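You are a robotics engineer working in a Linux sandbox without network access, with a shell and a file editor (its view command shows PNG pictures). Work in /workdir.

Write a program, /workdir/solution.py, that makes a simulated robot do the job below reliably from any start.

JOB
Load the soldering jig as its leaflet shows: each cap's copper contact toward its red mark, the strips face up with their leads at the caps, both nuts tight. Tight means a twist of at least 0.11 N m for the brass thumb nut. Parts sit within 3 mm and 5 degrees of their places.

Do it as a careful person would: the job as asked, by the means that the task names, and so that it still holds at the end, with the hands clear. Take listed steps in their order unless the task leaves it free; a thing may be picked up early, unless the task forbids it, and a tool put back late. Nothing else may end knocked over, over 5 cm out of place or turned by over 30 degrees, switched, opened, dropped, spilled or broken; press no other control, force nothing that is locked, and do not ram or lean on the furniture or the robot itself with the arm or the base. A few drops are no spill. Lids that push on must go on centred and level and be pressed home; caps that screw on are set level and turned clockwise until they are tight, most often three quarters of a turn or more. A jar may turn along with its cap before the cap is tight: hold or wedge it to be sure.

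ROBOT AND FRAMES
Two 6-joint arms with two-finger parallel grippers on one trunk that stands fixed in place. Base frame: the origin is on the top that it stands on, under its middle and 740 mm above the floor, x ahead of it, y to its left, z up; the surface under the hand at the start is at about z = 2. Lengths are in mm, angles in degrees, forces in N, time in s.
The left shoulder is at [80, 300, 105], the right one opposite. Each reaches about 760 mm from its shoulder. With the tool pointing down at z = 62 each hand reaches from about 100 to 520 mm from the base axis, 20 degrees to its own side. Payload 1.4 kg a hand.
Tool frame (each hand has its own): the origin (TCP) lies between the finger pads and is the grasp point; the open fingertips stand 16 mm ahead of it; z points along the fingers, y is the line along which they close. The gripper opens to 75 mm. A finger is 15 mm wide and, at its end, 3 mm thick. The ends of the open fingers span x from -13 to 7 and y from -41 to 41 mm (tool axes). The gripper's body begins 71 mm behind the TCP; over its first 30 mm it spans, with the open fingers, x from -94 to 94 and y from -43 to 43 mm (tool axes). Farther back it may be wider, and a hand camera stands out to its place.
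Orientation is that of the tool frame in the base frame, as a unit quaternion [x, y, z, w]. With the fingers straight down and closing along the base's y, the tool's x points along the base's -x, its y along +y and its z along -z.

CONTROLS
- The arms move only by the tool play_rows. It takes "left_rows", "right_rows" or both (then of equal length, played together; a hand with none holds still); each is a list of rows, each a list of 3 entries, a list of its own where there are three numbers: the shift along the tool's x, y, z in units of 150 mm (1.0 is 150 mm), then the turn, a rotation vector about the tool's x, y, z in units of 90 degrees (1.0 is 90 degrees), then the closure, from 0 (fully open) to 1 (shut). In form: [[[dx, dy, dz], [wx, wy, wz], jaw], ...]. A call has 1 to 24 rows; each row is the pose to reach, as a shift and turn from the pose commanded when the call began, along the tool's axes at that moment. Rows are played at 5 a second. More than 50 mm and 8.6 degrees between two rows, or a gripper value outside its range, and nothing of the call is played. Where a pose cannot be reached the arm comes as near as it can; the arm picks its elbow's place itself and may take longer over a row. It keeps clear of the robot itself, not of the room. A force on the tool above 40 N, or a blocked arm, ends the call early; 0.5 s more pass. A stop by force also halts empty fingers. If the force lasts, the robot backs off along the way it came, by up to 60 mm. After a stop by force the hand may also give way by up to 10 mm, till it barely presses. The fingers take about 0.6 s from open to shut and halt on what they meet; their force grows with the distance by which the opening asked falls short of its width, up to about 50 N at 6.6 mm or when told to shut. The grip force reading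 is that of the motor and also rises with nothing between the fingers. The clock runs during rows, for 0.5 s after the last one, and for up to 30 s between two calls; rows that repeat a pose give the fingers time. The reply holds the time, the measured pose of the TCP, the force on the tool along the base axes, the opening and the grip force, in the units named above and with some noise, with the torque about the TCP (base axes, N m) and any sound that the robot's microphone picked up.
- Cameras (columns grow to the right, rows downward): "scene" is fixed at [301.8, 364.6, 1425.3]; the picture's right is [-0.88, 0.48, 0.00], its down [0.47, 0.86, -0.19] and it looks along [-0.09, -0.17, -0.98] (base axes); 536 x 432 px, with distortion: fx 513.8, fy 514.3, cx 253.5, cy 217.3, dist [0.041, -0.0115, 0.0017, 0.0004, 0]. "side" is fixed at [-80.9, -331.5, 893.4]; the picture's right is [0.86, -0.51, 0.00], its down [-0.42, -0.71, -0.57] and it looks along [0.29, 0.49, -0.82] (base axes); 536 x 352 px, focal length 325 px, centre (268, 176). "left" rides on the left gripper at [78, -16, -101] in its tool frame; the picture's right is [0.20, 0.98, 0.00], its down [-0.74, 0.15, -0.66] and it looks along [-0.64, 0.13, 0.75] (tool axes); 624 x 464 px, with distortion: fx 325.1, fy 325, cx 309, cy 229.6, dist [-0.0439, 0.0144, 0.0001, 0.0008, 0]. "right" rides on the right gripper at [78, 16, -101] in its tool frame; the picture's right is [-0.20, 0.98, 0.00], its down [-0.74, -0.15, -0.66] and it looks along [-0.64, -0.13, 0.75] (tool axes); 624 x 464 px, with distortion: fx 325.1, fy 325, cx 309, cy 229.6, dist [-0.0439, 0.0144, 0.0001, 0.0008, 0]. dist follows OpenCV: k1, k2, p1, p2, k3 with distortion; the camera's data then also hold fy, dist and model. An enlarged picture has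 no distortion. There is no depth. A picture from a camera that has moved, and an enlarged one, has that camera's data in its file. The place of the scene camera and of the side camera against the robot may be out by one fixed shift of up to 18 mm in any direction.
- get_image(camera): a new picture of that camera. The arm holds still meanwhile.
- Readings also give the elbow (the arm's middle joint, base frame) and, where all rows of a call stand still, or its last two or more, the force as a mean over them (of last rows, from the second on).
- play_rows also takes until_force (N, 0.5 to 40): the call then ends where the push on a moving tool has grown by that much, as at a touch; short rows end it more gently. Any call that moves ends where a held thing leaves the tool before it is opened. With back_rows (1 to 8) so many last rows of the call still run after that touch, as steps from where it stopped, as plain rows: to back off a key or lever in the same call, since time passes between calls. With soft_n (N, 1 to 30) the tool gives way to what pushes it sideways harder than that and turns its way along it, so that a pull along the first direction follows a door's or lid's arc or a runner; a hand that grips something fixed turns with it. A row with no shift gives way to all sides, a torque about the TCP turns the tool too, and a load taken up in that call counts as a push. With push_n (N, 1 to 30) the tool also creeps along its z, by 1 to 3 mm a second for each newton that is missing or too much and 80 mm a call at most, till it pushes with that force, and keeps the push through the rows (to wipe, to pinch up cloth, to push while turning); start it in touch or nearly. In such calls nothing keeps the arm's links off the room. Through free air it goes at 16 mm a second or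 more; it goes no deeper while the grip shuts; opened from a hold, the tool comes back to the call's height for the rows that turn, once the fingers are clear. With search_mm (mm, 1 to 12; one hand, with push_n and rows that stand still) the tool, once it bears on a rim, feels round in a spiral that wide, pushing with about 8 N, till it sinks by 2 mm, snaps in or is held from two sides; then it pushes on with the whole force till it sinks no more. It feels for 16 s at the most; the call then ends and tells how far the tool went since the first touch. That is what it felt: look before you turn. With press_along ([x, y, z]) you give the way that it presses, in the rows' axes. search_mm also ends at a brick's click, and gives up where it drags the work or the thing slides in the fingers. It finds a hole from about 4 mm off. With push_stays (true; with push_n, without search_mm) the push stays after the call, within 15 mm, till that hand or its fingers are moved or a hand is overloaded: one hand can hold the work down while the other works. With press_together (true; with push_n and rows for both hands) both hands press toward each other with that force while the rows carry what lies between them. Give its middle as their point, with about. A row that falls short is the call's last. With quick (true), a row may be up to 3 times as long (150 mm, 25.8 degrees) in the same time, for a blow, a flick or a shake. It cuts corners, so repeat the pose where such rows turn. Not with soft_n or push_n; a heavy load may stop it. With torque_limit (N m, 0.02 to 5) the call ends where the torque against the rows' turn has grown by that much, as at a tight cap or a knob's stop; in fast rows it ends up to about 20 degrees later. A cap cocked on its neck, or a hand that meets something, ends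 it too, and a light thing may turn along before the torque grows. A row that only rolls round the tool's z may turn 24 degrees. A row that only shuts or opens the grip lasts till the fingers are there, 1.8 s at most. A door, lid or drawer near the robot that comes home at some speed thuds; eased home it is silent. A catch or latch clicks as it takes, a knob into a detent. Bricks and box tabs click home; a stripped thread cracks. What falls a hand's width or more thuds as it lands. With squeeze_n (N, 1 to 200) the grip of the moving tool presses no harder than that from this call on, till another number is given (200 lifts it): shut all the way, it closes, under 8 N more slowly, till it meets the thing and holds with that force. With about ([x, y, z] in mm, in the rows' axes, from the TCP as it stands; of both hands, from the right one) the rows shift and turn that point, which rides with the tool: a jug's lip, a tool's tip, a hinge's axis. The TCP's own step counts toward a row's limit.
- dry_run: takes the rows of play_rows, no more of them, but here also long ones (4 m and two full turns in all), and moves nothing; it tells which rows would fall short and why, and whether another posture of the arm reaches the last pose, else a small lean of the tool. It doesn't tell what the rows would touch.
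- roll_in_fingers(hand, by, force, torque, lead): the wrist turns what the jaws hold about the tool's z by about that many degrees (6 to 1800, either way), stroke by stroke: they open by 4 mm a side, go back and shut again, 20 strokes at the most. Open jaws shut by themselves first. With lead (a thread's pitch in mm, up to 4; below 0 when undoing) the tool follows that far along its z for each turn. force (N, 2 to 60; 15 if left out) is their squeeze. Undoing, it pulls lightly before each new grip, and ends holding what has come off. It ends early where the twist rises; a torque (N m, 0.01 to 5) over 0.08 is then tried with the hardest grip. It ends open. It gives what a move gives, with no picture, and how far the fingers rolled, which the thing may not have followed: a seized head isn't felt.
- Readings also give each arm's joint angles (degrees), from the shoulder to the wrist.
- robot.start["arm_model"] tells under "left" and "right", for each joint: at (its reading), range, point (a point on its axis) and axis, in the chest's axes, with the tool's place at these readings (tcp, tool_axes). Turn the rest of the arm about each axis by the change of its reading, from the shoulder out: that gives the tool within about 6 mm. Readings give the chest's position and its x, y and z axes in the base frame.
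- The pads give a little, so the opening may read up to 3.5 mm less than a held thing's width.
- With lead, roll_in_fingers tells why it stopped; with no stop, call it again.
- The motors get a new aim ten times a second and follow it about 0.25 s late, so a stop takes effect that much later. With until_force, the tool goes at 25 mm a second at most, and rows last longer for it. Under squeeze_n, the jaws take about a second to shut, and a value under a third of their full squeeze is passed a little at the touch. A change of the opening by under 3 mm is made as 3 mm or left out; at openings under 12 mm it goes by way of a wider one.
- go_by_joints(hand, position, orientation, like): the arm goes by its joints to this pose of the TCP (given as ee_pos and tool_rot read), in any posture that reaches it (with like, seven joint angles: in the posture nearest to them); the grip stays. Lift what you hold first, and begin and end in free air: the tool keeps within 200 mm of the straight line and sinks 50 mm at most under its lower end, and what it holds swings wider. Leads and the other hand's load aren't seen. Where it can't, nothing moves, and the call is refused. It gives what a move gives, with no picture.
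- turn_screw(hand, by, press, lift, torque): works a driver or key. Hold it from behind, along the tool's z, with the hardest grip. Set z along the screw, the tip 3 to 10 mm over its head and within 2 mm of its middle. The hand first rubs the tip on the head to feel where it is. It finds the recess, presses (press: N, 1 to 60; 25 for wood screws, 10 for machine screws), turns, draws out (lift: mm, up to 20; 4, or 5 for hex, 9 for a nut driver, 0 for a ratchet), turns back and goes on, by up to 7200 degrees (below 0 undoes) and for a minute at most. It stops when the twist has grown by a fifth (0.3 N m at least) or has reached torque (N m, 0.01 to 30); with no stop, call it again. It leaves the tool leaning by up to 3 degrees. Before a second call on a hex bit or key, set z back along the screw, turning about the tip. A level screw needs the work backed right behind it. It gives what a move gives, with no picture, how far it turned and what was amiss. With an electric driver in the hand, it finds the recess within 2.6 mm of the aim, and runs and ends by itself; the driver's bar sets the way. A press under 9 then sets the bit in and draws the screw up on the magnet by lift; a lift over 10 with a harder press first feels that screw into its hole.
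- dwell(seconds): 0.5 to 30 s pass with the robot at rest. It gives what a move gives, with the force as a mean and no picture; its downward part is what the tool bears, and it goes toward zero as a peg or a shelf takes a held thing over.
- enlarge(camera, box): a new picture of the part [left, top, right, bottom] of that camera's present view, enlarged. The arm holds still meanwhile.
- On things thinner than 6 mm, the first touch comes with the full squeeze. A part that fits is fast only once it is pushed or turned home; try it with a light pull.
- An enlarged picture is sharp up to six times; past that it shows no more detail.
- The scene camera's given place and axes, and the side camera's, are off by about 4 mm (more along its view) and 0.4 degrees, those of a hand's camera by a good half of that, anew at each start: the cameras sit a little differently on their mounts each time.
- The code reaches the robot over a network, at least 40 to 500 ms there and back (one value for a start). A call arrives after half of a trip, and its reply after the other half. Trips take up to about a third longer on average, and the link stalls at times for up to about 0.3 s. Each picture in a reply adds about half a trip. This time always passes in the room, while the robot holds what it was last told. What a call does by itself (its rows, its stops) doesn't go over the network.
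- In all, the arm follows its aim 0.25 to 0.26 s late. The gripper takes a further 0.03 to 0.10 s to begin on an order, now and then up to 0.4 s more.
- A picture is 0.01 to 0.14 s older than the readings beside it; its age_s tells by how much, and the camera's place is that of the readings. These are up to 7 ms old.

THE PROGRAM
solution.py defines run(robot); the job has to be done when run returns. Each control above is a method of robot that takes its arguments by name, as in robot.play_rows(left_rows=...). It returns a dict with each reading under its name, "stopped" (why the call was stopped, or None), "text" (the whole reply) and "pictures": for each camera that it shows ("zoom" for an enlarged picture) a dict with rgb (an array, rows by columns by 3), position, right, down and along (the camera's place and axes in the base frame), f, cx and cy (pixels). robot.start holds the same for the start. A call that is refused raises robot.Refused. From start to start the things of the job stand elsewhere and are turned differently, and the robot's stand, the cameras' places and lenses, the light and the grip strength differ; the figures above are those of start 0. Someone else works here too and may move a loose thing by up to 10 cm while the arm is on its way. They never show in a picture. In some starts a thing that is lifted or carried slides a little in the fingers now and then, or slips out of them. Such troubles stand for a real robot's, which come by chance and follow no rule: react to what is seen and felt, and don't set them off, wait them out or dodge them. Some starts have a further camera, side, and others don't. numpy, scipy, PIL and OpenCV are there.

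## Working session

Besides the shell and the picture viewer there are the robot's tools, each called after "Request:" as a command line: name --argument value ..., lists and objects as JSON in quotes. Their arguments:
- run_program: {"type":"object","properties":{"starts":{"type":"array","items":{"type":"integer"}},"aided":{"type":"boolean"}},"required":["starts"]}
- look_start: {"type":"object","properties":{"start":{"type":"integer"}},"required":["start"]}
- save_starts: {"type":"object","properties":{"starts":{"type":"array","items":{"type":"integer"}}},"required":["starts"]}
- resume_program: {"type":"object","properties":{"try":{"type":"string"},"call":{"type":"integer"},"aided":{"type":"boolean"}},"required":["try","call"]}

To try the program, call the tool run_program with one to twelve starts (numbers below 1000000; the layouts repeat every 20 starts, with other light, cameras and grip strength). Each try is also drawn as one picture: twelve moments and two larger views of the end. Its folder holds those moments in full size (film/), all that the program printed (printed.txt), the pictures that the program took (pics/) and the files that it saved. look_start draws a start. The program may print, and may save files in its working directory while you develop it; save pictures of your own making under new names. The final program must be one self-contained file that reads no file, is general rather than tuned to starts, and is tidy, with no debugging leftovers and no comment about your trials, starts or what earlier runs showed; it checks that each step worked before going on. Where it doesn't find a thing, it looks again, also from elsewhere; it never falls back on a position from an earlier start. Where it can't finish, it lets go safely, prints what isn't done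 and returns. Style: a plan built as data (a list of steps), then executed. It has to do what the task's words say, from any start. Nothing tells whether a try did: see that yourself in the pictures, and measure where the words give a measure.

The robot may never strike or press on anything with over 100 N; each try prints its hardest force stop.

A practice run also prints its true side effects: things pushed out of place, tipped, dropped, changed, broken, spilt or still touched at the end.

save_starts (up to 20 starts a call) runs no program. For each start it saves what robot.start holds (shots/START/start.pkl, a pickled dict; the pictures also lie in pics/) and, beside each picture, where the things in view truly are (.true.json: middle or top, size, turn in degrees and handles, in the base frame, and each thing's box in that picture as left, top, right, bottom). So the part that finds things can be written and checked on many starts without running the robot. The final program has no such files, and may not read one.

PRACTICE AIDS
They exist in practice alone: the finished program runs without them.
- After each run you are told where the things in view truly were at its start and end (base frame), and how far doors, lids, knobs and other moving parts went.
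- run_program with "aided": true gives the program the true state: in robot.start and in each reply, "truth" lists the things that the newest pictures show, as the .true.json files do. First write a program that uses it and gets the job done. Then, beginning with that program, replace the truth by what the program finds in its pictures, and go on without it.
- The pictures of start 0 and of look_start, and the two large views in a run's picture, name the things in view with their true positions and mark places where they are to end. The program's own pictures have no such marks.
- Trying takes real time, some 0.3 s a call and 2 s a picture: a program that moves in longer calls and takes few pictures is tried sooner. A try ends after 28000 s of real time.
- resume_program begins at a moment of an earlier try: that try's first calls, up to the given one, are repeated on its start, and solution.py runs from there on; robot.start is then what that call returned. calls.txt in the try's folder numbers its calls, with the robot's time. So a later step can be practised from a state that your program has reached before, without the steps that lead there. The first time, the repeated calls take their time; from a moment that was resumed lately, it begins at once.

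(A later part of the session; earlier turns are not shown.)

```bash
cd /workdir; cat src/6_plan.py
```

```text
# ---------------------------------------------------------------------------- planning

DETOUR_COST = 6     # of putting a part down for a new grip
SCREW_OPENING = 44


class Room:
    """Solids to keep clear of."""

    def __init__(self, bodies):
        self.table = np.array([(*apply(T, (*s.centre, 0))[:2], math.radians(yaw_of(T)), *s.half, s.radius,
                                *np.add(s.z, T[2, 3])) for solids, T in bodies for s in solids])

    def gap(self, cloud):
        """The least distance from balls (x, y, z, radius) to any solid or to the table."""
        x, y, yaw, half_x, half_y, radius, low, high = self.table[self.table[:, 7] > cloud[:, 2].min() - 30].T
        dx, dy, z = cloud[:, :1] - x, cloud[:, 1:2] - y, cloud[:, 2:3]
        along = abs(dx * np.cos(yaw) + dy * np.sin(yaw)) - half_x
        across = abs(dy * np.cos(yaw) - dx * np.sin(yaw)) - half_y
        side = np.hypot(along.clip(0), across.clip(0)) + np.maximum(along, across).clip(max=0) - radius
        level = np.maximum(low - z, z - high)
        distance = np.hypot(side.clip(0), level.clip(0)) + np.maximum(side, level).clip(max=0)
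        return (np.minimum(distance.min(1), cloud[:, 2] - MAT_TOP) - cloud[:, 3]).min()


def skin(sections, spacing, radius):
    """Balls over the sides of a body that is given by the corners of its cross-sections."""
    balls = []
    for near, far in zip(sections, sections[1:]):
        step = spacing(near[0, 2])
        for corners in np.linspace(near, far, int(abs(far[0, 2] - near[0, 2]) / step) + 2):
            for i, j in ((0, 1), (1, 3), (3, 2), (2, 0)):
                count = int(norm(corners[i] - corners[j]) / step) + 1
                balls += [(*p, radius(p[2])) for p in np.linspace(corners[i], corners[j], count, False)]
    return balls


@functools.cache
def hand_cloud(opening):
    """The hand as balls; the farther from the fingertips, the more room they ask for."""
    camera = [(78, y, -117, 32) for y in (-16, 16)] + [(40, 0, -140, 25)]
    return np.array(camera + [
        ball for sections in (*gripper_corners(opening), section_corners(WRIST))
        for ball in skin(sections, lambda z: 6 + min(-z, 80) / 4, lambda z: np.interp(-z, (15, 85), (0, 7)))])


@functools.cache
def part_cloud(kind):
    corners = kind.corners(10 if kind is STRIPS else 0).reshape(4, 2, 3).transpose(1, 0, 2)
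    return np.array(skin(corners, lambda z: 14, lambda z: 0))


def arm_cloud(arm, joints, opening, load=None):
    """The hand, the forearm and a load (kind, pose in the hand) as balls in the world."""
    def placed(T, cloud):
        return np.c_[apply(T, cloud[:, :3]), cloud[:, 3]]

    hand, frames = arm.calibration.hand(joints), link_frames(arm.side, joints)
    elbow, wrist, roll = (frames[i][:3, 3] for i in (2, 3, 4))
    links = np.vstack([np.linspace(elbow, wrist, 6)[2:], [roll]])
    clouds = [placed(hand, hand_cloud(opening)), np.c_[links, np.full(len(links), 55)]]
    if load:
        clouds.append(placed(hand @ load[1], part_cloud(load[0])))
    return np.vstack(clouds)


def strain(arm, hand, opening, room, above=24):
    """A cost that grows as the hand nears the arm's limits or other things, there and above."""
    joints = [arm.calibration.joints(raised(hand, height)) for height in (0, above)]
    margin = min(map(joint_margin, joints))
    if margin < 2:
        return np.inf
    gap = min(room.gap(arm_cloud(arm, q, opening)) for q in joints)
    return np.inf if gap < .2 else max(0, 12 - margin) / 4 + max(0, 3 - gap)


def tipped(kind, goal, lead, angle, back=0, above=0):
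    """A part at its seat with the edge toward `lead` lowest, just clear of the floor."""
    rise = footprint(kind.solids)[1] / 2 * math.sin(math.radians(angle)) + .3
    turned = pose(goal[:3, 3] - back * lead + (rise + above) * UP, angle * np.cross(UP, lead))
    return turned @ flat(yaw=yaw_of(goal))


def best_tip(arm, kind, goal, grip, room):
    """The cost, lead and angle of the easiest way to tip a part toward one of the fingers."""
    across = unit((goal @ grip.hand)[:3, 1] * (1, 1, 0))
    return min(((strain(arm, tipped(kind, goal, lead, kind.tip * share, 1.8) @ grip.hand, grip.width, room, 8)
                 + 6 * (1 - share), lead, kind.tip * share)
                for lead in (across, -across) for share in (.3, .6, 1)), key=lambda way: way[0])


@dataclass
class Move:
    """One carry of a part."""
    cost: float
    part: Part = None
    arm: Arm = None
    grip: Grip = None
    origin: np.ndarray = None
    goal: np.ndarray = None
    seat: int = None            # none if the part is only put down for a new grip
    hold: np.ndarray = None     # the part's pose in the hand, while it is held

    def hand_at(self, T):
        return T @ inv(self.hold)

    def check_grip(self):
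        if abs(self.arm.width - self.grip.width + 1) > 3:
            raise Trouble(f"the fingers do not hold the {self.part.kind.name}")


def best_move(bench, arms, kind, failures, in_the_way=()):
    """The cheapest carry of a part to its seat, or the first of two by way of a resting spot.

    A part that is in the way goes onto the mat. A part that lies on the seat goes before
    others, and a way that has failed before costs more.
    """
    seat = min(bench.free_seats(kind), default=0)
    goal = bench.jig @ kind.seats[seat]
    first = in_the_way or [part for part in bench.loose(kind) if kind.overlap(part.pose, goal)]
    seat_room, spot_room = bench.room(*first), bench.room()
    spots = [bench.jig @ T for T in kind.spots if not in_the_way or T[2, 3] == MAT_TOP]
    ways = [(arm, grip) for arm in arms for grip in kind.grips]

    def easiest(arm, grip, T, room, above=24):
        turned = (T @ flat(yaw=turn) for turn in kind.alike)
        return min(((strain(arm, A @ grip.hand, grip.opening, room, above), A) for A in turned),
                   key=lambda pair: pair[0])

    @functools.cache
    def seating(arm, grip):
        if not grip.seats:
            return np.inf, goal
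        cost, place = easiest(arm, grip, goal, seat_room, max(24, kind.entry + 5))
        if kind.tip and cost < np.inf:
            cost += best_tip(arm, kind, goal, grip, seat_room)[0]
        return cost, place

    @functools.cache
    def onward(i):
        return min((grip.cost + seating(arm, grip)[0] + easiest(arm, grip, spots[i], spot_room)[0]
                    for arm, grip in ways if seating(arm, grip)[0] < np.inf), default=np.inf)

    takes, best = [], Move(np.inf)
    for part in first or bench.loose(kind):
        room = bench.room(part)
        failed = [f for f in failures if norm((f.origin - part.pose)[:2, 3]) < 15]
        for arm, grip in ways:
            if grip.cost < best.cost:
                cost, origin = easiest(arm, grip, part.pose, room)
                cost += grip.cost + sum(2 + 2 * (f.grip is grip) for f in failed if f.arm is arm)
                takes.append(Move(cost, part, arm, grip, origin))
                if not in_the_way and cost < best.cost and cost + seating(arm, grip)[0] < best.cost:
                    extra, place = seating(arm, grip)
                    best = Move(cost + extra, part, arm, grip, origin, place, seat)
    for take in sorted(takes, key=lambda move: move.cost):
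        for i, spot in enumerate(spots):
            if (take.cost + DETOUR_COST < best.cost and norm((spot - take.origin)[:2, 3]) > 10
                    and bench.support(kind, spot, take.part, 4) < spot[2, 3] + .5):
                cost, place = easiest(take.arm, take.grip, spot, spot_room)
                cost += take.cost + DETOUR_COST
                if cost < best.cost and cost + onward(i) < best.cost:
                    best = replace(take, cost=cost + onward(i), goal=place)
    if best.part is None:
        raise Trouble(f"no {kind.name} can be brought to its place")
    return best


def best_turn(bench, arms, cap, seen):
    """The arm and grip that most easily turn a cap from how it is seen to how it belongs."""
    room = bench.room(cap)
    cost, arm, grip = min(
        ((grip.cost + sum(strain(arm, T @ grip.hand, grip.opening, room) for T in (seen, cap.pose)), arm, grip)
         for arm in arms for grip in CAP_TURNING_GRIPS), key=lambda way: way[0])
    if cost == np.inf:
        raise Trouble("neither hand can turn the cap back")
    return arm, grip


def screw_pose(nut, yaw):
    return hand_pose(nut.pose[:3, 3] + 4.5 * UP, yaw)


def best_stroke(bench, arms, nut):
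    """The arm that turns a nut most easily, and the clockwise run of yaws that it goes through."""
    room, yaws = bench.room(nut), -7. * np.arange(74)
    costs = [[strain(arm, screw_pose(nut, yaw), SCREW_OPENING, room) for yaw in yaws] for arm in arms]
    for count in (22, 14, 7):
        runs = np.lib.stride_tricks.sliding_window_view(costs, count, axis=1).sum(2)
        if runs.min() < np.inf:
            arm, first = np.unravel_index(runs.argmin(), runs.shape)
            return arms[arm], yaws[first:first + count]
    raise Trouble("neither hand can turn the nut")


def hand_at_rest(side, azimuth, radius, height, yaw=0):
    return hand_pose(apply(flat(*shoulder(side)[:2], 0, azimuth), (radius, 0, height)), azimuth + yaw)


def crossings(side, start, goal, heights):
    """Poses to pass between two places: directly, drawn in, or by way of one near the shoulder."""
    def ends(height):
        return [raised(T, max(0, height - T[2, 3])) for T in (start, goal)]

    def drawn_in(T, radius):
        outward = T[:2, 3] - shoulder(side)[:2]
        return flat(*unit(outward) * min(0, radius - norm(outward))) @ T

    yield from map(ends, heights)
    for radius, (first, last) in itertools.product((330, 240), map(ends, heights)):
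        yield [first, drawn_in(first, radius), drawn_in(last, radius), last]
    for height, azimuth, radius, yaw in itertools.product(
            heights[-2:], range(-60, 61, 20), (200, 300), range(-90, 91, 45)):
        first, last = ends(height)
        yield [first, hand_at_rest(side, azimuth, radius, height, yaw), last]


def route_to(arm, goal, room, opening, load=None, heights=(45, 65, 85, 110, 140)):
    """Joint readings that lead up, across and down to a pose, as low and direct as is clear."""
    def within_limits(T):
        return np.clip(arm.calibration.joints(arm.within_reach(T)), JOINT_LOW + 1, JOINT_HIGH - 1)

    def gaps(route, load):
        return (room.gap(arm_cloud(arm, joints, opening, load)) for a, b in zip(route, route[1:])
                for joints in np.linspace(a, b, int(abs(b - a).max() / 4) + 2))

    best = least = min(1, room.gap(arm_cloud(arm, arm.joints, opening)) - 1)
    choice, end = None, within_limits(goal)
    for poses in crossings(arm.side, arm.hand, goal, heights):
        route = [within_limits(T) for T in poses]
        if all(gap > best for gap in gaps(route, load)) and min(gaps([route[-1], end], None)) > least:
            best, choice = min(gaps(route, load)), [*route, end]
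        if best > 14:
            break
    note("    route", float(best), len(choice or ()), level=2)  #DBG
    if choice is None:
        raise NoWay(f"the {arm.side} arm has no clear way")
    return choice
```

```bash
cd /workdir; cat src/7_skills.py src/8_run.py
```

```text
# ------------------------------------------------------------------------------ skills

HAND_SPREAD = np.repeat((3, .6), 3)         # of a calibrated hand about its expected pose
LYING_SPREAD = (10, 10, 1.5, .5, .5, 10)    # of a part that lies on something
HELD_SPREAD = (4, .4, 2, 1, 4, 1)           # of a part in the fingers, in the hand's axes
SWAY = np.array([.5, 1, 1, 0, -1, -1, -.5, 0])
NUDGES = ((0, 0), (0, 0), (.9, 0), (-.9, 0), (0, .9), (0, -.9))     # for each try at a seat
SNUG, TIGHT = .1, .2                        # N m on a nut; the job asks for 0.11


class Worker:
    """The two arms at the bench. One works at a time while the other is parked."""

    def __init__(self, robot):
        self.robot, self.bench = robot, Bench(robot)
        self.arms = [Arm(robot, side) for side in SIDES]
        self.parked = set()

    # ---- getting about

    def park(self, arm):
        """Draw the arm in and swing it out to its own side."""
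        if arm in self.parked:
            return
        arm.set_out()
        drawn_in, home = (hand_at_rest(arm.side, azimuth, 200, 130)
                          for azimuth in (np.clip(arm.joints[0], -45, 45), 105 * SIDES[arm.side]))
        route = [arm.calibration.joints(drawn_in)]
        if self.bench.leaflet is not None:
            route = route_to(arm, drawn_in, self.bench.room(), round(arm.width))
        arm.follow(route + [arm.calibration.joints(home)], rest=0)
        arm.forget_aim()
        self.parked.add(arm)

    def park_all(self):
        for arm in self.arms:
            self.park(arm)

    def travel(self, arm, hand, move=None, **options):
        """Go to a pose by a clear route; with a move, its part is in the fingers."""
        for other in self.arms:
            if other is not arm:
                self.park(other)
        self.parked.discard(arm)
        arm.set_out()
        room, load = self.bench.room(move and move.part), move and (move.part.kind, move.hold)
        arm.follow(route_to(arm, hand, room, round(arm.width), load, **options))

    def withdraw(self):
        """Let go, lift and park whichever hand is at work."""
        for arm in self.arms:
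            if arm not in self.parked:
                arm.set_opening(min(arm.width + 10, FULL_OPENING))
                arm.lift(30)
                self.park(arm)

    # ---- looking about

    def safe_views(self, arm, xs, ys, marks):
        """Hand poses high over the mat, with their joints and the marks that each one shows."""
        room, picture = self.bench.room(), arm.look()
        for x, y, yaw, pitch in itertools.product(xs, ys, range(-150, 181, 30), (-15, 15)):
            hand = self.bench.jig @ hand_pose((x, y, 115), yaw, pitch)
            joints, picture.pose = arm.calibration.joints(hand), hand @ arm.mount
            if joint_margin(joints) > 5 and room.gap(arm_cloud(arm, joints, FULL_OPENING)) > 30:
                yield hand, joints, picture.shows(marks) & (norm(marks - picture.eye, axis=1) < 380)

    def sight_jig(self, arm, picture, calibrated=True):
        """Correct the hand's pose, and with it the picture's, by where the jig shows."""
        hand, jig, (solids, others) = arm.hand, self.bench.jig, self.bench.landmarks()
        find = functools.partial(locate, [picture], solids, others=others, pivot=hand)
        fit = find(jig, HAND_SPREAD, reaches=NEAR) if calibrated else Fit(jig)
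        if not fit.good(.58, 140):
            if calibrated:
                fit = find(jig, 2 * HAND_SPREAD, search=12, reaches=FAR)
            else:
                fit = max((find(jig @ flat(y=y), 6 * HAND_SPREAD, search=30, turns=(-6, -2, 2, 6), reaches=FAR)
                           for y in range(-45, 46, 15)), key=Fit.score)
                fit = best_lane([picture], solids, fit, 6 * HAND_SPREAD, others, hand)
            if not fit.good(.65, 300):
                note("    jig NOT seen", (jig @ inv(fit.pose) @ hand - hand)[:3, 3], turn_of(jig @ inv(fit.pose)), fit.share, fit.matched)  #DBG
                return
        note("    jig seen", (jig @ inv(fit.pose) @ hand - hand)[:3, 3], turn_of(jig @ inv(fit.pose)), fit.share, fit.matched)  #DBG
        arm.calibration.learn(arm.joints, jig @ inv(fit.pose) @ hand)
        picture.pose = arm.hand @ arm.mount

    def calibrate(self, arm):
        """Sight the jig in postures that differ as much as they can."""
        marks = apply(self.bench.jig, [(x, y, 20) for x in (-20, 45, 175) for y in range(-130, 131, 26)])
        views = [(hand, joints * (2, 1, 1, 1, 1, .6)) for hand, joints, shown
                 in self.safe_views(arm, (-60, 20, 100), range(-260, 261, 65), marks) if shown.mean() > .45]
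        note("    views", len(views))  #DBG
        sightings, used = arm.calibration.sightings, []
        while views and len(used) < 12 and len(sightings) < 5:
            middle = np.mean([posture for _, posture in views], 0)
            novelty = [min((norm(posture - other) for other in used), default=-norm(posture - middle))
                       for _, posture in views]
            hand, posture = views.pop(int(np.argmax(novelty)))
            used.append(posture)
            with contextlib.suppress(NoWay):
                self.travel(arm, hand, heights=(115, 140))
                self.sight_jig(arm, arm.look(), calibrated=False)
        if len(sightings) < 4:
            raise Trouble(f"the {arm.side} camera could not make out the jig")

    def take_stock(self, kinds=()):
        """Check the seats of these kinds, and look afresh for all parts that are not in theirs."""
        self.park_all()
        self.bench.inspect(kinds)
        self.bench.survey([kind for kind in KINDS if self.bench.free_seats(kind)])

    def search(self, kind):
        """Look for missing parts with the hands' cameras, first where the scene camera is blind."""
        bench = self.bench
        marks = apply(bench.jig, list(itertools.product(*(range(*ends, 30) for ends in bench.AREA), [10])))
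        eye = bench.overview.eye
        blind = first_hits([(LEAFLET, bench.leaflet)], eye, marks - eye)[1] < 1
        worth = np.where(blind | ~bench.overview.shows(marks), 5., 1)
        views = [(arm, hand, shown) for arm in self.arms for hand, _, shown
                 in self.safe_views(arm, range(-60, 341, 80), range(-450, 451, 100), marks)]
        for _ in range(12):
            arm, hand, shown = max(views, key=lambda view: worth @ view[2])
            worth[shown] /= 20
            with contextlib.suppress(NoWay):
                arm.set_opening(FULL_OPENING)
                self.travel(arm, hand, heights=(115, 140))
                picture = arm.look()
                bench.spot(kind, [picture], lambda points: [arm.look_closer(picture, points)])
            if bench.loose(kind) or not bench.missing(kind):
                return
        raise Trouble(f"a {kind.name} was not found")

    # ---- taking

    def views(self, arm, picture, part):
        """The pictures from the hand that measure a part best."""
        if part.kind in (PLATES, BARS):
            return [picture]
        middle = apply(arm.hand, (15, 0, 0)) if part.kind is STRIPS else part.pose[:3, 3]
        close = arm.look_closer(picture, middle + [(x, y, 0) for x in span(42) for y in span(42)])
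        return [picture, close] if part.kind is STRIPS else [close]

    def look_at(self, arm, part, roughly):
        """Measure a lying part with the hand's camera, which cannot make out the bar's ends."""
        kind, picture, others = part.kind, arm.look(), self.bench.bodies(part)
        if roughly:
            fit = measure([picture], part, LYING_SPREAD, others, 20, (-6, 0, 6))
        else:
            fit = measure(self.views(arm, picture, part), part, LYING_SPREAD, others, 4)
        if kind is PLATES and roughly:
            fit = best_lane([picture], PLATE, fit, LYING_SPREAD, others)
        change = inv(part.pose) @ fit.pose
        note("    looked", kind.name, change[:3, 3], turn_of(change), fit.share, fit.matched)  #DBG
        if kind is BARS:
            fit.pose = fit.pose @ flat(y=-change[1, 3])
        if not fit.good() or (abs(change[0, 3]) > 6 if kind is BARS else norm(change[:2, 3]) > 25):
            raise Trouble(f"the {kind.name} is not where it was")
        part.pose = flat(*fit.pose[:3, 3], yaw_of(part.pose if kind is NUTS else fit.pose))

    def fetch(self, move):
        """Take a part and lift it."""
        arm, grip, part, kind = move.arm, move.grip, move.part, move.part.kind
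        part.pose, room = move.origin, self.bench.room(part)

        def over(height):
            return arm.within_reach(raised(part.pose @ grip.hand, kind.height - grip.hand[2, 3] + height))

        near = arm.calibration.joints(over(12))
        arm.set_opening(max([grip.opening] + [opening for opening in (40, 55, FULL_OPENING)
                                              if room.gap(arm_cloud(arm, near, opening)) > 5]))
        self.travel(arm, over(25))
        self.look_at(arm, part, roughly=True)
        change = inv(move.origin) @ part.pose
        if ((norm(change[:2, 3]) > 6 or abs(yaw_of(change)) > 10)
                and strain(arm, part.pose @ grip.hand, grip.opening, room) == np.inf):
            raise Trouble(f"the {kind.name} lies otherwise than it did")
        arm.line(over(12))
        self.look_at(arm, part, roughly=False)
        grasp = part.pose @ grip.hand
        arm.set_opening(grip.opening)
        arm.settle(over(6), 1.5)
        arm.line(grasp, step=4)
        note("    at grasp", (inv(grasp) @ arm.hand)[:3, 3], turn_of(inv(grasp) @ arm.hand), arm.force)  #DBG
        short = (arm.hand - grasp)[2, 3]
        if short > 2 and arm.force[2] < 4:
            arm.line(raised(grasp, 1 - short))
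        if (arm.hand - grasp)[2, 3] > 3:
            raise Trouble(f"the fingers met something beside the {kind.name}")
        arm.set_opening(0, kind.squeeze)
        note("    gripped", arm.width, arm.reply[f"{arm.side}_finger_force"], (inv(grasp) @ arm.hand)[:3, 3], turn_of(inv(grasp) @ arm.hand))  #DBG
        move.check_grip()
        move.hold = inv(arm.hand) @ part.pose
        move.hold[1, 3] = inv(grip.hand)[1, 3]
        engaged = any(kind.overlap(part.pose, self.bench.jig @ T) for T in kind.seats)
        part.seat = None
        arm.lift(15 + kind.entry * engaged, 5)
        move.check_grip()

    # ---- placing

    def look_held(self, move):
        """Measure the hand against the jig, and the part in the hand."""
        arm, part, others = move.arm, move.part, self.bench.bodies(move.part)
        move.check_grip()
        picture = arm.look()
        part.pose = arm.hand @ move.hold
        self.sight_jig(arm, picture)
        hand = arm.hand
        part.pose = hand @ move.hold
        pictures = self.views(arm, picture, part)
        if part.kind is BARS:
            above = self.bench.scene(apply(part.pose, BARS.corners(15)))
            holes = locate([above], BAR_HOLES, part.pose, (3, 8, .3, .1, .1, .5), others, 14)
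            note("    holes", (inv(part.pose) @ holes.pose)[:3, 3], holes.matched, holes.share)  #DBG
            if holes.matched >= 8:
                part.pose = part.pose @ flat(y=(inv(part.pose) @ holes.pose)[1, 3])
            above.cover(arm_cloud(arm, arm.joints, round(arm.width)))
            pictures.append(above)
        fit = measure(pictures, part, HELD_SPREAD, others, 0 if part.kind is BARS else 4, pivot=hand)
        note("    held", (inv(hand) @ fit.pose @ inv(move.hold))[:3, 3], turn_of(inv(hand) @ fit.pose @ inv(move.hold)), fit.share, fit.matched)  #DBG
        if not fit.good(.35):
            raise Trouble(f"the {part.kind.name} is not in the fingers as it was taken")
        part.pose, move.hold = fit.pose, inv(hand) @ fit.pose

    def line_up(self, move, place):
        """Bring the held part to a pose in free air, by sight."""
        move.arm.line(move.hand_at(raised(place, 1.5)))
        self.look_held(move)
        move.arm.settle(move.hand_at(place), 1.2, move.part.kind.reach / 2)

    def feel_rim(self, move, place):
        """Touch the part down at a known height, which settles how far it is from the camera."""
        arm, kind = move.arm, move.part.kind
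        self.line_up(move, raised(place, 3))
        hand = arm.touch_down(13)
        if hand is None:
            raise Trouble("the jig was not felt where it was seen")
        seen, eye = hand @ move.hold, (hand @ arm.mount)[:3, 3]
        nearest = np.clip(apply(inv(seen), eye)[0], *span(np.ptp(footprint(kind.solids)) / 2))
        ray = apply(seen, (nearest, 0, 0)) - eye
        felt = pose(ray * (place - seen)[2, 3] / ray[2]) @ seen
        note("    rim", (seen - place)[:3, 3], turn_of(inv(place) @ seen), arm.force)  #DBG
        move.hold = inv(hand) @ (levelled(felt) if kind is STRIPS else felt)

    def enter_recess(self, move, goal):
        """Set the part in tipped, slide its low edge to the wall and lay it level."""
        arm, kind = move.arm, move.part.kind
        _, lead, angle = best_tip(arm, kind, move.goal, move.grip, self.bench.room(move.part))
        along, tilt = np.cross(UP, lead), functools.partial(tipped, kind, goal, lead)
        self.feel_rim(move, pose(kind.entry * UP - 3.5 * lead) @ goal)
        arm.settle(move.hand_at(tilt(angle, 1.8, 4)), 1.2, kind.reach / 2)
        steps = [(tilt(angle, 1.8, above), 0 * UP) for above in (2.7, 1.3, 0)]
        if kind is STRIPS:
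            # Toward the caps first: the other way, a lead could drop behind a cap and drag it round.
            steps += [(tilt(angle, 1.8), -push * goal[:3, 0] - 2 * UP) for push in 3.5 * SWAY]
        steps += [(tilt(angle), push * lead - 1.5 * UP) for push in (0, 1, 2, 3, 3)]
        steps += [(tilt(angle * t), 3 * lead - 2 * UP) for t in np.linspace(1, 0, 7)]
        steps += [(goal, push * way - 2.5 * UP) for way in (along, lead) for push in 2 * SWAY]
        arm.press([(move.hand_at(T), force) for T, force in steps + [(goal, -4 * UP)]], rest=3)
        off = inv(goal) @ arm.unloaded_hand @ move.hold
        note("    entered", lead, angle, off[:3, 3], turn_of(off), arm.force, dev_truth(kind, goal))  #DBG
        return off[2, 3] < .1

    def enter_pins(self, move, goal):
        """Lower the part over its pins or studs, swaying it if it lands on top of them."""
        arm, kind = move.arm, move.part.kind
        self.line_up(move, raised(goal, kind.entry + 3))
        hand = arm.touch_down(10, 1.5)
        if hand is not None:
            note("    blocked", (inv(goal) @ hand @ move.hold)[:3, 3], arm.force, dev_truth(kind, goal))  #DBG
            arm.press([(hand, push * way - 2.5 * UP) for way in np.eye(3)[:2] for push in 2 * SWAY])
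            if arm.touch_down(5, 1.5) is not None:
                return False
        self.look_held(move)
        off = inv(goal) @ move.part.pose
        note("    engaged", off[:3, 3], turn_of(off), arm.force, dev_truth(kind, goal))  #DBG
        if off[2, 3] > kind.entry - 3.5 or tilt_of(off) > 1.3 + 40 / kind.reach:
            return False
        arm.line(raised(arm.hand, min(0, 3 - off[2, 3])), step=3)
        hand = arm.touch_down(7)
        note("    landed", None if hand is None else (inv(goal) @ hand @ move.hold)[:3, 3], arm.force, dev_truth(kind, goal))  #DBG
        return hand is None or (hand @ move.hold - goal)[2, 3] < 3

    def seat(self, move):
        arm, kind = move.arm, move.part.kind
        self.travel(arm, move.hand_at(raised(move.goal, kind.entry + 14)), move)
        enter = self.enter_recess if kind.tip else self.enter_pins
        for nudge in NUDGES:
            if enter(move, flat(*nudge) @ move.goal):
                move.part.seat = move.seat
                return self.let_go(move, move.goal)
            arm.lift((move.goal - arm.hand @ move.hold)[2, 3] + kind.entry + 6, 3)
        raise Trouble(f"the {kind.name} did not go into its place")

    def set_down(self, move, place):
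        self.travel(move.arm, move.hand_at(raised(place, 16)), move)
        move.check_grip()
        move.arm.settle(move.hand_at(raised(place, 7)), 2)
        move.arm.touch_down(14, 1.5)
        self.let_go(move, place)

    def let_go(self, move, place):
        move.part.pose, move.hold = place, None
        move.arm.set_opening(move.grip.opening)
        move.arm.lift(move.part.kind.height - move.grip.hand[2, 3] + 12)

    def back_out(self, move):
        """After a mishap: put back what is still held, and take the hand away."""
        if move.hold is not None and move.arm.width > move.grip.width - 4:
            try:
                move.arm.lift(15)
                self.set_down(move, move.origin)
            except Trouble:
                if move.hold is not None and move.arm.width > move.grip.width - 4:
                    move.arm.touch_down(90, 3)
        self.withdraw()

    # ---- turning

    def reach_into_jig(self, arm, hand, opening):
        """Put open fingers around a part that is in its seat."""
        arm.set_opening(opening)
        self.travel(arm, raised(hand, 22))
        self.sight_jig(arm, arm.look())
        arm.settle(raised(hand, 12), 1.5)
        arm.line(hand, step=4)

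    def turn_back(self, cap, yaw):
        """Turn a cap in its pocket from this yaw to its proper one."""
        seen = cap.pose @ flat(yaw=yaw)
        arm, grip = best_turn(self.bench, self.arms, cap, seen)
        self.reach_into_jig(arm, seen @ grip.hand, grip.opening)
        arm.set_opening(0, 12)
        Move(0, cap, arm, grip).check_grip()
        arm.line(cap.pose @ grip.hand)
        arm.set_opening(grip.opening)
        arm.lift(22)

    def stroke(self, arm, nut, yaws, squeeze, twist):
        """Turn the nut through the yaws and go back open.

        Gives the angle at which the nut withstood the twist, or infinity if it never did.
        """
        def route(yaws):
            return [arm.calibration.joints(screw_pose(nut, yaw)) for yaw in yaws]

        arm.set_opening(0, squeeze)
        if abs(arm.width - NUTS.grips[0].width + 1) > 3:
            raise Trouble("the fingers missed the nut")
        start, withstood = yaw_of(arm.hand), False
        before = arm.torque[2]  #DBG
        try:
            arm.follow(route(yaws[1:]), rest=1, torque_limit=twist)
        except Stopped:
            withstood = "torque" in (arm.reply["stopped"] or "")
            if not withstood:
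                raise
        turned = (start - yaw_of(arm.hand) + 90) % 360 - 90
        note("    stroke", twist, turned, withstood, (arm.hand - screw_pose(nut, 0))[:3, 3], arm.width, arm.force, before, arm.torque[2], nut.pose[2, 3], dev_truth(NUTS, nut.pose))  #DBG
        nut.pose[2, 3] = max(BAR_TOP, nut.pose[2, 3] - THREAD_LEAD * turned / 360)
        arm.set_opening(SCREW_OPENING)
        arm.restore_aim()
        arm.follow(route(np.linspace(yaws[0] - turned, yaws[0], int(abs(turned) / 7) + 2)))
        return turned if withstood else np.inf


# ------------------------------------------------------------------------------- steps

TRIES = 25      # carries at the most in one step


def get_ready(worker):
    """Find the jig, the leaflet and the parts, and calibrate both arms."""
    for arm in worker.arms:
        worker.park(arm)
        arm.find_fingertips()
    worker.bench.find_jig()
    worker.bench.find_leaflet()
    worker.take_stock()
    for arm in worker.arms[::-1]:
        worker.calibrate(arm)


def carry(worker, kind, failures, in_the_way):
    """Make the next move with a part of this kind; whether it went as planned."""
    move = None
    try:
        move = best_move(worker.bench, worker.arms, kind, failures, in_the_way)
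        note("move", kind.name, move.seat, move.arm.side, move.cost, apply(inv(worker.bench.jig), move.origin[:3, 3]), "to", apply(inv(worker.bench.jig), move.goal[:3, 3]), move.grip.width, move.grip.hand[2, :2])  #DBG
        worker.fetch(move)
        if move.seat is None:
            worker.set_down(move, move.goal)
        else:
            worker.seat(move)
        return True
    except (Trouble, worker.robot.Refused) as trouble:
        print(f"Trying again: {trouble}")
        note("TROUBLE", kind.name, trouble, level=0)  #DBG
        if move:
            failures.append(move)
            worker.back_out(move)
        return False


def load(worker, *kinds):
    """Fill every seat of these kinds, each of which lies on those before it."""
    bench, failures, planned = worker.bench, [], False
    for _ in range(TRIES):
        if not planned:
            worker.take_stock(kinds)
        kind = next((kind for kind in kinds if bench.free_seats(kind)), None)
        if kind is None:
            return
        covering = bench.on_jig(kinds[kinds.index(kind) + 1:])[-1:]
        if not covering and not bench.loose(kind):
            worker.search(kind)
        done = carry(worker, covering[0].kind if covering else kind, failures, covering)
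        planned = done and not covering and bench.loose(kind)
        checkpoint(worker, kind.name)  #DBG
    raise Trouble("too many tries failed")


def straighten_caps(worker):
    """Turn back any cap that the leads of its strip have dragged round."""
    for cap in worker.bench.seated(CAPS):
        for tries_left in (3, 2, 1, 0):
            worker.park_all()
            yaw = yaw_of(inv(cap.pose) @ worker.bench.sight_seated(cap).pose)
            if abs(yaw) < CAP_PLAY:
                break
            if not tries_left:
                raise Trouble("a cap stays turned")
            note("TROUBLE cap turned", yaw, level=0)  #DBG
            try:
                worker.turn_back(cap, yaw)
            except (Trouble, worker.robot.Refused) as trouble:
                print(f"Trying again: {trouble}")
                worker.withdraw()


def run_near(worker, arm, nut, yaws):
    """Turn the nut to just above the bar, which would tip if one end were pressed alone."""
    for _ in range(int(3500 / np.ptp(yaws))):
        remaining = (nut.pose[2, 3] - BAR_TOP - .4) * 360 / THREAD_LEAD
        if remaining < 15:
            return
        worker.stroke(arm, nut, yaws[yaws[0] - yaws < remaining], 20, SNUG)
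    raise Trouble("a nut does not turn freely")


def run_down(worker, arm, nut, yaws):
    """Turn the nut until it bears on the bar."""
    for _ in range(int(3500 / np.ptp(yaws))):
        if worker.stroke(arm, nut, yaws, 20, SNUG) < np.inf and nut.pose[2, 3] < BAR_TOP + 1.5:
            return
    raise Trouble("a nut does not come down on the bar")


def tighten(worker, arm, nut, yaws):
    """Turn slowly with the hardest grip, until a new stroke meets the full twist at once."""
    for attempt in range(16):
        if worker.stroke(arm, nut, yaws[0] - .8 * np.arange(22), 200, TIGHT) < 4:
            return
        if attempt % 4 == 3:
            run_down(worker, arm, nut, yaws)
    raise Trouble("a nut does not get tight")


def screw(worker, seat, *stages):
    """Take hold of a nut on its stud and go through the stages, anew if the hand is disturbed."""
    nut = next(part for part in worker.bench.seated(NUTS) if part.seat == seat)
    for tries_left in (2, 1, 0):
        try:
            arm, yaws = best_stroke(worker.bench, worker.arms, nut)
            worker.reach_into_jig(arm, screw_pose(nut, yaws[0]), SCREW_OPENING)
            for stage in stages:
                stage(worker, arm, nut, yaws)
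            return arm.lift(22)
        except (Trouble, worker.robot.Refused) as trouble:
            note("TROUBLE nut", trouble, level=0)  #DBG
            if not tries_left:
                raise
            print(f"Trying again: {trouble}")
            worker.withdraw()


def check_all(worker):
    worker.park_all()
    worker.bench.inspect(KINDS)
    for kind in KINDS:
        if worker.bench.free_seats(kind):
            raise Trouble(f"a {kind.name} is not seen in its place")


PLAN = [
    ("find the parts and calibrate", get_ready),
    ("set the caps in their pockets", load, CAPS),
    ("lay the keeper plate on its pins", load, CAPS, PLATES),
    ("lay the strips in their slots", load, STRIPS),
    ("see that the caps still face their marks", straighten_caps),
    ("lay the pressure bar on its studs", load, STRIPS, BARS),
    ("put the nuts on the studs", load, STRIPS, BARS, NUTS),
    ("run the left nut down close to the bar", screw, 0, run_near),
    ("run the right nut down onto the bar", screw, 1, run_down),
    ("run the left nut down and tighten it", screw, 0, run_down, tighten),
    ("tighten the right nut", screw, 1, tighten),
    ("try the left nut again", screw, 0, tighten),
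    ("draw the hands back and check the loaded jig", check_all),
]


def run(robot):
    worker = Worker(robot)
    for done, (name, step, *arguments) in enumerate(PLAN):
        try:
            step(worker, *arguments)
        except (Trouble, robot.Refused) as trouble:
            print(f"Stopped: {trouble}. Not done:", "; ".join(entry[0] for entry in PLAN[done:]))
            with contextlib.suppress(Trouble, robot.Refused):
                worker.withdraw()
            return
        print("Done:", name)
```

```bash
cd /workdir; sed -n 294,320p src/4_arm.py; sed -n 1,22p src/5_parts.py; cat dev/hooks.py dev/full.py dev/st.py dev/sub.py dev/track.py
```

```text
        return picture

    def look(self):
        return self.adopt(self.robot.get_image(camera=self.side)["pictures"][self.side])

    def look_closer(self, picture, points):
        box = picture.box_around(points)
        return self.adopt(self.robot.enlarge(camera=self.side, box=box)["pictures"]["zoom"])

    def find_fingertips(self):
        """Correct the camera's place on the hand by where it sees the open fingers."""
        wide = self.look()
        hand = self.hand
        close = self.look_closer(wide, apply(hand, [(0, -56, -25), (0, 56, -25), (0, 0, 8)]))
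        wide.pose = close.pose = hand @ self.mount
        fit = Fit(slide_edges(wide, finger_edges, [hand], 16)[1])
        for picture in (wide, close):
            fit = fit_edges([picture], finger_edges, hand, fit.pose, hand, (3, 3, 3, .01, .01, .01), (5, 3))
        note("fingertips", self.side, (inv(hand) @ fit.pose)[:3, 3], fit.share)  #DBG
        if fit.good(.6):
            self.mount = inv(fit.pose) @ close.pose
        return fit.good(.6)


# ------------------------------------------------------------------------------- parts

@dataclass(eq=False)
class Grip:
    hand: np.ndarray        # in the part's frame
    width: float
    opening: float
    cost: float
    seats: bool = True      # whether the part can be seated when held like this


def grips(tip, yaws, width, opening, pitches=(0, -15, 15, -30, 30), leans=(0,), cost=0, steepest=30):
    """Grips at one spot of a part; those that lean or pitch too steeply only move it aside."""
    found = []
    for lean, pitch, yaw in itertools.product(leans, pitches, yaws):
        rise = np.abs(np.sin(np.radians((pitch, lean)))) @ (4, .4 * opening)
        awkward = abs(pitch) / 10 + max(pitch - 10, 0) / 8 + abs(lean) / 3
        found.append(Grip(hand_pose(tip + rise * UP, yaw, pitch, lean), width, opening, cost + awkward,
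                          not lean and abs(pitch) <= steepest))
    return found


np.set_printoptions(precision=2, suppress=True, linewidth=170)
import pickle, time, os
DEV = dict(level=1, n=0, fits=True, robot=None, t0=time.time(), out='.')
def note(*a, level=1):
    if level <= DEV['level']:
        r = DEV['robot']
        a = [('[%d %4.0f]' % (r.n, time.time() - DEV['t0']) if r else ''), *[round(float(x), 2) if isinstance(x, float) else x for x in a]]
        if r:
            with open('notes.txt', 'a') as f: print(*a, file=f)
        if not r or level == 0: print(*a, flush=True)
def overlay(picture, edges_of, fit, s=1.5):
    gain = min(2., 110 / picture.rgb.mean())
    im = cv2.resize(np.clip(picture.rgb * gain, 0, 255).astype(np.uint8), None, fx=s, fy=s, interpolation=cv2.INTER_CUBIC)
    e = edges_of(picture, fit.pose)
    if len(e.uv):
        o, f = match_edges(picture, e, 2)
        for uv, ok in zip(e.uv, f & (abs(o) < 1.2)):
            cv2.circle(im, tuple(((uv + .5) * s - .5).round().astype(int)), 1, (0, 255, 0) if ok else (255, 0, 255), -1)
    return im
def name_of(solids): return 'JIG' if solids[0] is JIG[0] else next((k for k, v in globals().items() if v is solids and k.isupper()), 'X')
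def dev_fit(pictures, edges_of, fit, solids, args):
    DEV['last'] = (pictures, edges_of, fit)
    if DEV['fits']:
        DEV['n'] += 1
        ps = [dict({k: v for k, v in p.__dict__.items() if k not in ('rgb', 'log', 'hidden')}, rgb=cv2.imencode('.jpg', p.rgb, [1, 97])[1], hidden=cv2.imencode('.png', p.hidden)[1]) for p in pictures]
        args = dict(args, others=[(name_of(o), T) for o, T in args['others']], extra=[s.__dict__ for s in solids[len(JIG):]] if solids[0] is JIG[0] else [])
        pickle.dump((ps, args, fit.pose, fit.share), open('fit_%03d_%03d_%s.pkl' % (DEV['robot'].n, DEV['n'], name_of(solids)), 'wb'))
class Rec:
    """Counts calls and keeps the replies."""
    def __init__(s, robot, keep=True):
        s.r, s.start, s.Refused, s.n, s.keep = robot, robot.start, robot.Refused, 0, keep
        s.log = [('start', {}, robot.start)]; DEV['robot'] = s
    def __getattr__(s, name):
        def f(**k):
            r = getattr(s.r, name)(**k); s.n += 1
            s.log.append((name, k, r if s.keep else {a: b for a, b in r.items() if a != 'pictures'}))
            return r
        return f
    def save(s): pickle.dump(s.log, open('log.pkl', 'wb')); pickle.dump(TRACE, open('trace.pkl', 'wb'))
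import io, base64, zlib, traceback
def _named():
    d = {}
    for i, k in enumerate(KINDS):
        d['kind', i] = k
        for j, g in enumerate(k.grips): d['grip', i, j] = g
    for c in (Worker, Bench, Arm, Calibration, Part, Picture, Move): d['class', c.__name__] = c
    return d
def dump_state(w):
    ids = {id(v): k for k, v in _named().items()}; ids[id(w.robot)] = ('robot',)
    class P(pickle.Pickler):
        def persistent_id(s, o): return ids.get(id(o))
    keep = [a.reply for a in w.arms]; ov = w.bench.overview
    for a in w.arms: a.reply = {k: v for k, v in a.reply.items() if k != 'pictures'}
    w.bench.overview = None
    small = None if ov is None else {k: v for k, v in ov.__dict__.items() if k not in ('rgb', 'log', 'hidden')}
    f = io.BytesIO(); P(f).dump((w, small)); w.bench.overview = ov
    for a, r in zip(w.arms, keep): a.reply = r
    return f.getvalue()
def load_state(data, robot):
    named = _named(); named['robot',] = robot
    class U(pickle.Unpickler):
        def persistent_load(s, k): return named[k]
    w, small = U(io.BytesIO(data)).load()
    for a in w.arms:
        if not hasattr(a, 'target'): a.target = a.joints; a.bias = np.zeros(6)
        a.idle = 0.
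    if small: w.bench.overview = Picture.__new__(Picture); w.bench.overview.__dict__.update(small)
    return w
def checkpoint(w, tag=''):
    n = w.robot.n
    open('state_%03d.pkl' % n, 'wb').write(dump_state(w)); note('== checkpoint', n, tag)
STATE = []
def resumed(R):
    if not STATE: return None
    ws = [(n, load_state(zlib.decompress(base64.b64decode(b)), R)) for n, b in STATE]
    now = R.dwell(seconds=.5)['time']
    n, w = min(ws, key=lambda nw: abs(max(a.reply['time'] for a in nw[1].arms) - now + 2)); R.n = n + 1
    return w
def truth(word, near=None):
    """Things of the newest reply that has a truth."""
    for l in DEV['robot'].log[::-1]:
        if 'truth' in l[2]:
            t = l[2]['truth']; t = t['things'] if isinstance(t, dict) else t
            t = [x for x in t if word in x['name']]
            if near is not None: t = sorted(t, key=lambda x: norm(np.array(x['centre'][:2]) - near[:2]))[:1]
            return [(x['centre'], x['yaw'], x['tilt'], x['foot_top_z']) for x in t]

TRACE = []
def dev_trace(a, options):
    TRACE.append(dict(n=DEV['robot'].n, side=a.side, aim=joints_for(a.side, a.aim), q=a.joints, bias=a.bias.copy(), trail=a.trail.copy(), opt=options,
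                      F=np.array(a.reply[a.side + '_contact_force']), M=np.array(a.reply[a.side + '_wrist_torque'])))
def extras(r): return {k: v for k, v in r.items() if v is not None and not k.startswith(('left_', 'right_', 'chest')) and k not in ('text', 'pictures', 'truth', 'time')}

def dev_truth(kind, T):
    if 'aided' not in DEV: return ''
    return truth(kind.name.split()[-1], T[:3, 3] - DEV['aided'])
def run(robot):
    R = Rec(robot, False); DEV['level'] = 2
    try:
        w = resumed(R) or Worker(R)
        for i, (name, step, *arguments) in enumerate(PLAN):
            if i < getattr(w, 'step', int(w.bench.jig is not None)): continue
            w.step = i; note('#', name)
            if 'truth' in robot.start and i: DEV['aided'] = w.bench.jig[:3, 3] - (50 * round((w.bench.jig[0, 3] - 205.5) / 50) + 205.5, 10 * round(w.bench.jig[1, 3] / 10), 0)
            step(w, *arguments)
            w.step = i + 1; checkpoint(w, name)
        note('ALL DONE', level=0)
    except Exception: note(traceback.format_exc(), level=0)
    finally: R.save()
exec(open('dev/load.py').read())
def state(run,n=None):
    d=f'/workdir/runs/{run}'
    class R: pass
    r=R(); r.start=pickle.load(open(d+'/log.pkl','rb'))[0][2]
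    f=sorted(glob.glob(d+'/state_*.pkl'))[-1] if n is None else d+'/state_%03d.pkl'%n
    return load_state(open(f,'rb').read(),r)
def logof(run): return pickle.load(open(f'/workdir/runs/{run}'+'/log.pkl','rb'))
class F:
    """A saved fit."""
    def __init__(s,f):
        ps,s.args,s.pose,s.share=pickle.load(open(f,'rb')); s.f=f; s.name=f[:-4].split('/')[-1].split('_',3)[-1]; ex=s.args.pop('extra',[]); s.solids=globals()[s.name]+[Solid(**d) for d in ex] if ex else globals()[s.name]; s.pics=[]; s.n=int(f.split('/')[-1].split('_')[1])
        s.args['others']=[(globals()[n],T) for n,T in s.args['others']]
        for d in ps:
            p=Picture.__new__(Picture); p.__dict__.update(d); p.rgb=cv2.imdecode(d['rgb'],1); p.hidden=cv2.imdecode(d['hidden'],0)
            p.log=np.log(cv2.GaussianBlur(p.rgb.astype(np.float32),(0,0),.6)+12); s.pics.append(p)
    def refit(s,solids=None,pics=None,**k): return locate(pics or s.pics,solids or s.solids,**dict(s.args,**k))
    def show(s,T=None,solids=None,sc=1.5): return [overlay(p,lambda p,T:visible_edges(p,solids or s.solids,T,s.args['others']),Fit(s.pose if T is None else T),sc) for p in s.pics]
def fits(run,kind='',lo=0,hi=1e9): return [F(f) for f in sorted(glob.glob(f'/workdir/runs/{run}/fit_*{kind}.pkl'),key=lambda f:int(f.split('/')[-1].split('_')[2])) if lo<=int(f.split('/')[-1].split('_')[1])<=hi]
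def sub(f,*pairs):
    s=open('/workdir/src/'+f).read()
    for a,b in zip(pairs[::2],pairs[1::2]):
        assert a in s,a
        s=s.replace(a,b)
    open('/workdir/src/'+f,'w').write(s)

def cut(f,a,b,new):
    s=open('/workdir/src/'+f).read(); i=s.index(a); j=s.index(b,i) if b else len(s)
    open('/workdir/src/'+f,'w').write(s[:i]+new+s[j:])
exec(open('dev/st.py').read())
def things(r):
    t=r.get('truth',[]); return t['things'] if isinstance(t,dict) else t
def track(run, word, lo=0, hi=1e9):
    last=None
    for i,l in enumerate(logof(run)):
        if not lo<=i<=hi or 'truth' not in l[2]: continue
        cur=[(tuple(x['centre']),x['tilt']) for x in things(l[2]) if word in x['name']]
        if cur!=last and cur: print(i,l[0],cur); last=cur
if __name__=='__main__': track(sys.argv[1],sys.argv[2],*map(int,sys.argv[3:]))
```

```bash
cd /workdir; ls runs | tail -30; ls runs/032_start23 | head -30; grep -n "nut" runs/032_start23/notes.txt | head -60
```

```text
027_start5
027_start7
027_start8
028_start0
028_start1
028_start10
028_start14
028_start16
028_start17
028_start19
028_start2
028_start3
028_start5
028_start7
028_start8
029_start19
030_start16
031_start16
032_start23
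032_start24
032_start26
032_start29
032_start31
032_start32
032_start33
032_start34
032_start35
032_start36
032_start38
032_start39
calls.txt
film
film.png
fit_009_001_JIG.pkl
fit_010_002_JIG.pkl
fit_019_003_CAP.pkl
fit_020_004_CAP.pkl
fit_021_005_CAP.pkl
fit_022_006_CAP.pkl
fit_023_007_CAP.pkl
fit_024_008_PLATE.pkl
fit_025_009_STRIP.pkl
fit_026_010_STRIP.pkl
fit_027_011_STRIP.pkl
fit_028_012_STRIP.pkl
fit_029_013_STRIP.pkl
fit_030_014_BAR.pkl
fit_031_015_NUT.pkl
fit_032_016_NUT.pkl
fit_037_017_JIG.pkl
fit_037_018_JIG.pkl
fit_037_019_JIG.pkl
fit_037_020_JIG.pkl
fit_037_021_JIG.pkl
fit_037_022_JIG.pkl
fit_037_023_JIG.pkl
fit_037_024_JIG.pkl
fit_037_025_JIG.pkl
fit_037_026_JIG.pkl
fit_039_027_JIG.pkl
18:[31   47]   spotted nut 0.98 [ 290.07 -413.23    2.08] -0.6
19:[32   48]   spotted nut 0.89 [ 178.58 -295.93    1.98] 2.19
68:[87  257]   spotted nut 0.96 [ 290.09 -413.21    2.07] -0.6
69:[88  259]   spotted nut 0.91 [ 178.6  -295.94    1.98] 2.76
145:[191  476]   spotted nut 0.96 [ 290.1  -413.21    2.06] -0.6
146:[192  476]   spotted nut 0.89 [ 178.61 -295.92    1.98] 2.55
195:[264  647]   spotted nut 0.96 [ 290.09 -413.22    2.07] -0.6
196:[265  648]   spotted nut 0.89 [ 178.59 -295.92    1.98] 2.29
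211:[286  680]   spotted nut 0.98 [ 290.1  -413.21    2.06] -0.6
212:[287  682]   spotted nut 0.89 [ 178.58 -295.93    1.99] 2.1
253:[340  830]   spotted nut 0.98 [ 290.1  -413.23    2.06] -0.59
254:[341  831]   spotted nut 0.89 [ 178.58 -295.93    1.99] 2.12
263:[356  849]   spotted nut 0.96 [ 290.09 -413.22    2.07] -0.6
264:[357  850]   spotted nut 0.93 [ 178.6  -295.93    1.98] 2.83
379:[510 1166]   spotted nut 0.98 [ 290.09 -413.21    2.07] -0.6
380:[511 1167]   spotted nut 0.89 [ 178.59 -295.91    1.98] 2.5
396:[531 1191]   spotted nut 0.98 [ 290.08 -413.24    2.07] -0.61
397:[532 1192]   spotted nut 0.91 [ 178.58 -295.95    1.98] 2.58
440:[587 1282]   spotted nut 0.98 [ 290.1  -413.23    2.07] -0.6
441:[588 1283]   spotted nut 0.89 [ 178.59 -295.92    1.98] 2.68
443:[588 1283] # put the nuts on the studs
450:[603 1298]   spotted nut 0.98 [ 290.08 -413.23    2.08] -0.61
451:[604 1299]   spotted nut 0.91 [ 178.58 -295.93    1.98] 2.19
452:[604 1301] move nut None right 7.22 [ 178.58 -295.93    1.98] to [  20. -195.    2.] 25.4 [0. 0.]
454:[609 1310]     looked nut [-1.25  0.33 -0.14] [-0.    0.04 -6.  ] 0.91 42
455:[612 1312]     looked nut [ 0.27 -0.4  -0.18] [-0.06  0.1   0.01] 0.87 96
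467:[627 1338] == checkpoint 627 nut
468:[627 1339] move nut 0 left 0.4 [  20. -195.    2.] to [ 54.  135.   46.2] 25.4 [0. 0.]
471:[634 1352]     looked nut [-2.24  0.68  0.45] [ 0.   -0.02 -5.98] 0.96 44
472:[637 1356]     looked nut [0.25 0.92 0.27] [-0.03  0.05  0.02] 0.94 90
478:[643 1365] TROUBLE nut the left arm stopped: stopped in row 5 (left hand): the held thing left the tool; the commanded pose is now the measured one
480:[648 1371] == checkpoint 648 nut
487:[663 1390]   spotted nut 0.98 [ 290.09 -413.22    2.08] -0.64
488:[664 1391]   spotted nut 0.92 [ -10.27 -195.65    1.97] 3.03
489:[664 1392] move nut 0 left 0.43 [ -10.27 -195.65    1.97] to [ 54.  135.   46.2] 25.4 [0. 0.]
491:[669 1405]     looked nut [-1.24  0.83 -0.21] [0.01 0.02 4.2 ] 0.85 39
492:[672 1410]     looked nut [ 0.57  0.68 -0.12] [ 0.03  0.04 -2.33] 0.84 81
519:[701 1478] == checkpoint 701 nut
520:[701 1479] move nut None right 11.82 [ 290.09 -413.22    2.08] to [ 100. -195.    2.] 25.4 [0.5 0. ]
523:[707 1497]     looked nut [-2.27  0.18  0.17] [-0.   -0.01 -6.  ] 1.0 46
524:[710 1501]     looked nut [ 0.51 -0.59  0.27] [-0.   -0.01 -0.  ] 0.7 90
539:[729 1549] == checkpoint 729 nut
540:[729 1549] move nut 1 right 0.4 [ 100. -195.    2.] to [  54.  -135.    46.2] 25.4 [0. 0.]
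542:[733 1558]     looked nut [-0.28  0.94 -0.17] [-0.01  0.05 -6.  ] 0.89 41
543:[736 1561]     looked nut [ 0.18  0.23 -0.29] [ 0.    0.07 -0.01] 0.85 118
568:[763 1613] == checkpoint 763 nut
576:[772 1631]   inspected nut 1 [-0.52 -0.09  0.  ] -0.0 0.85
577:[773 1632]   inspected nut 0 [-2.38 -2.36 -0.01] -4.0 0.73
578:[782 1639]   spotted nut 0.42 [406.89  27.8    2.09] -0.59
586:[811 1684]   spotted nut 0.21 [ 43.66 -88.75  40.74] -0.6
587:[812 1686]   spotted nut 0.07 [  48.26 -132.94   58.93] -0.6
610:<run_path>.Trouble: a nut was not found
```

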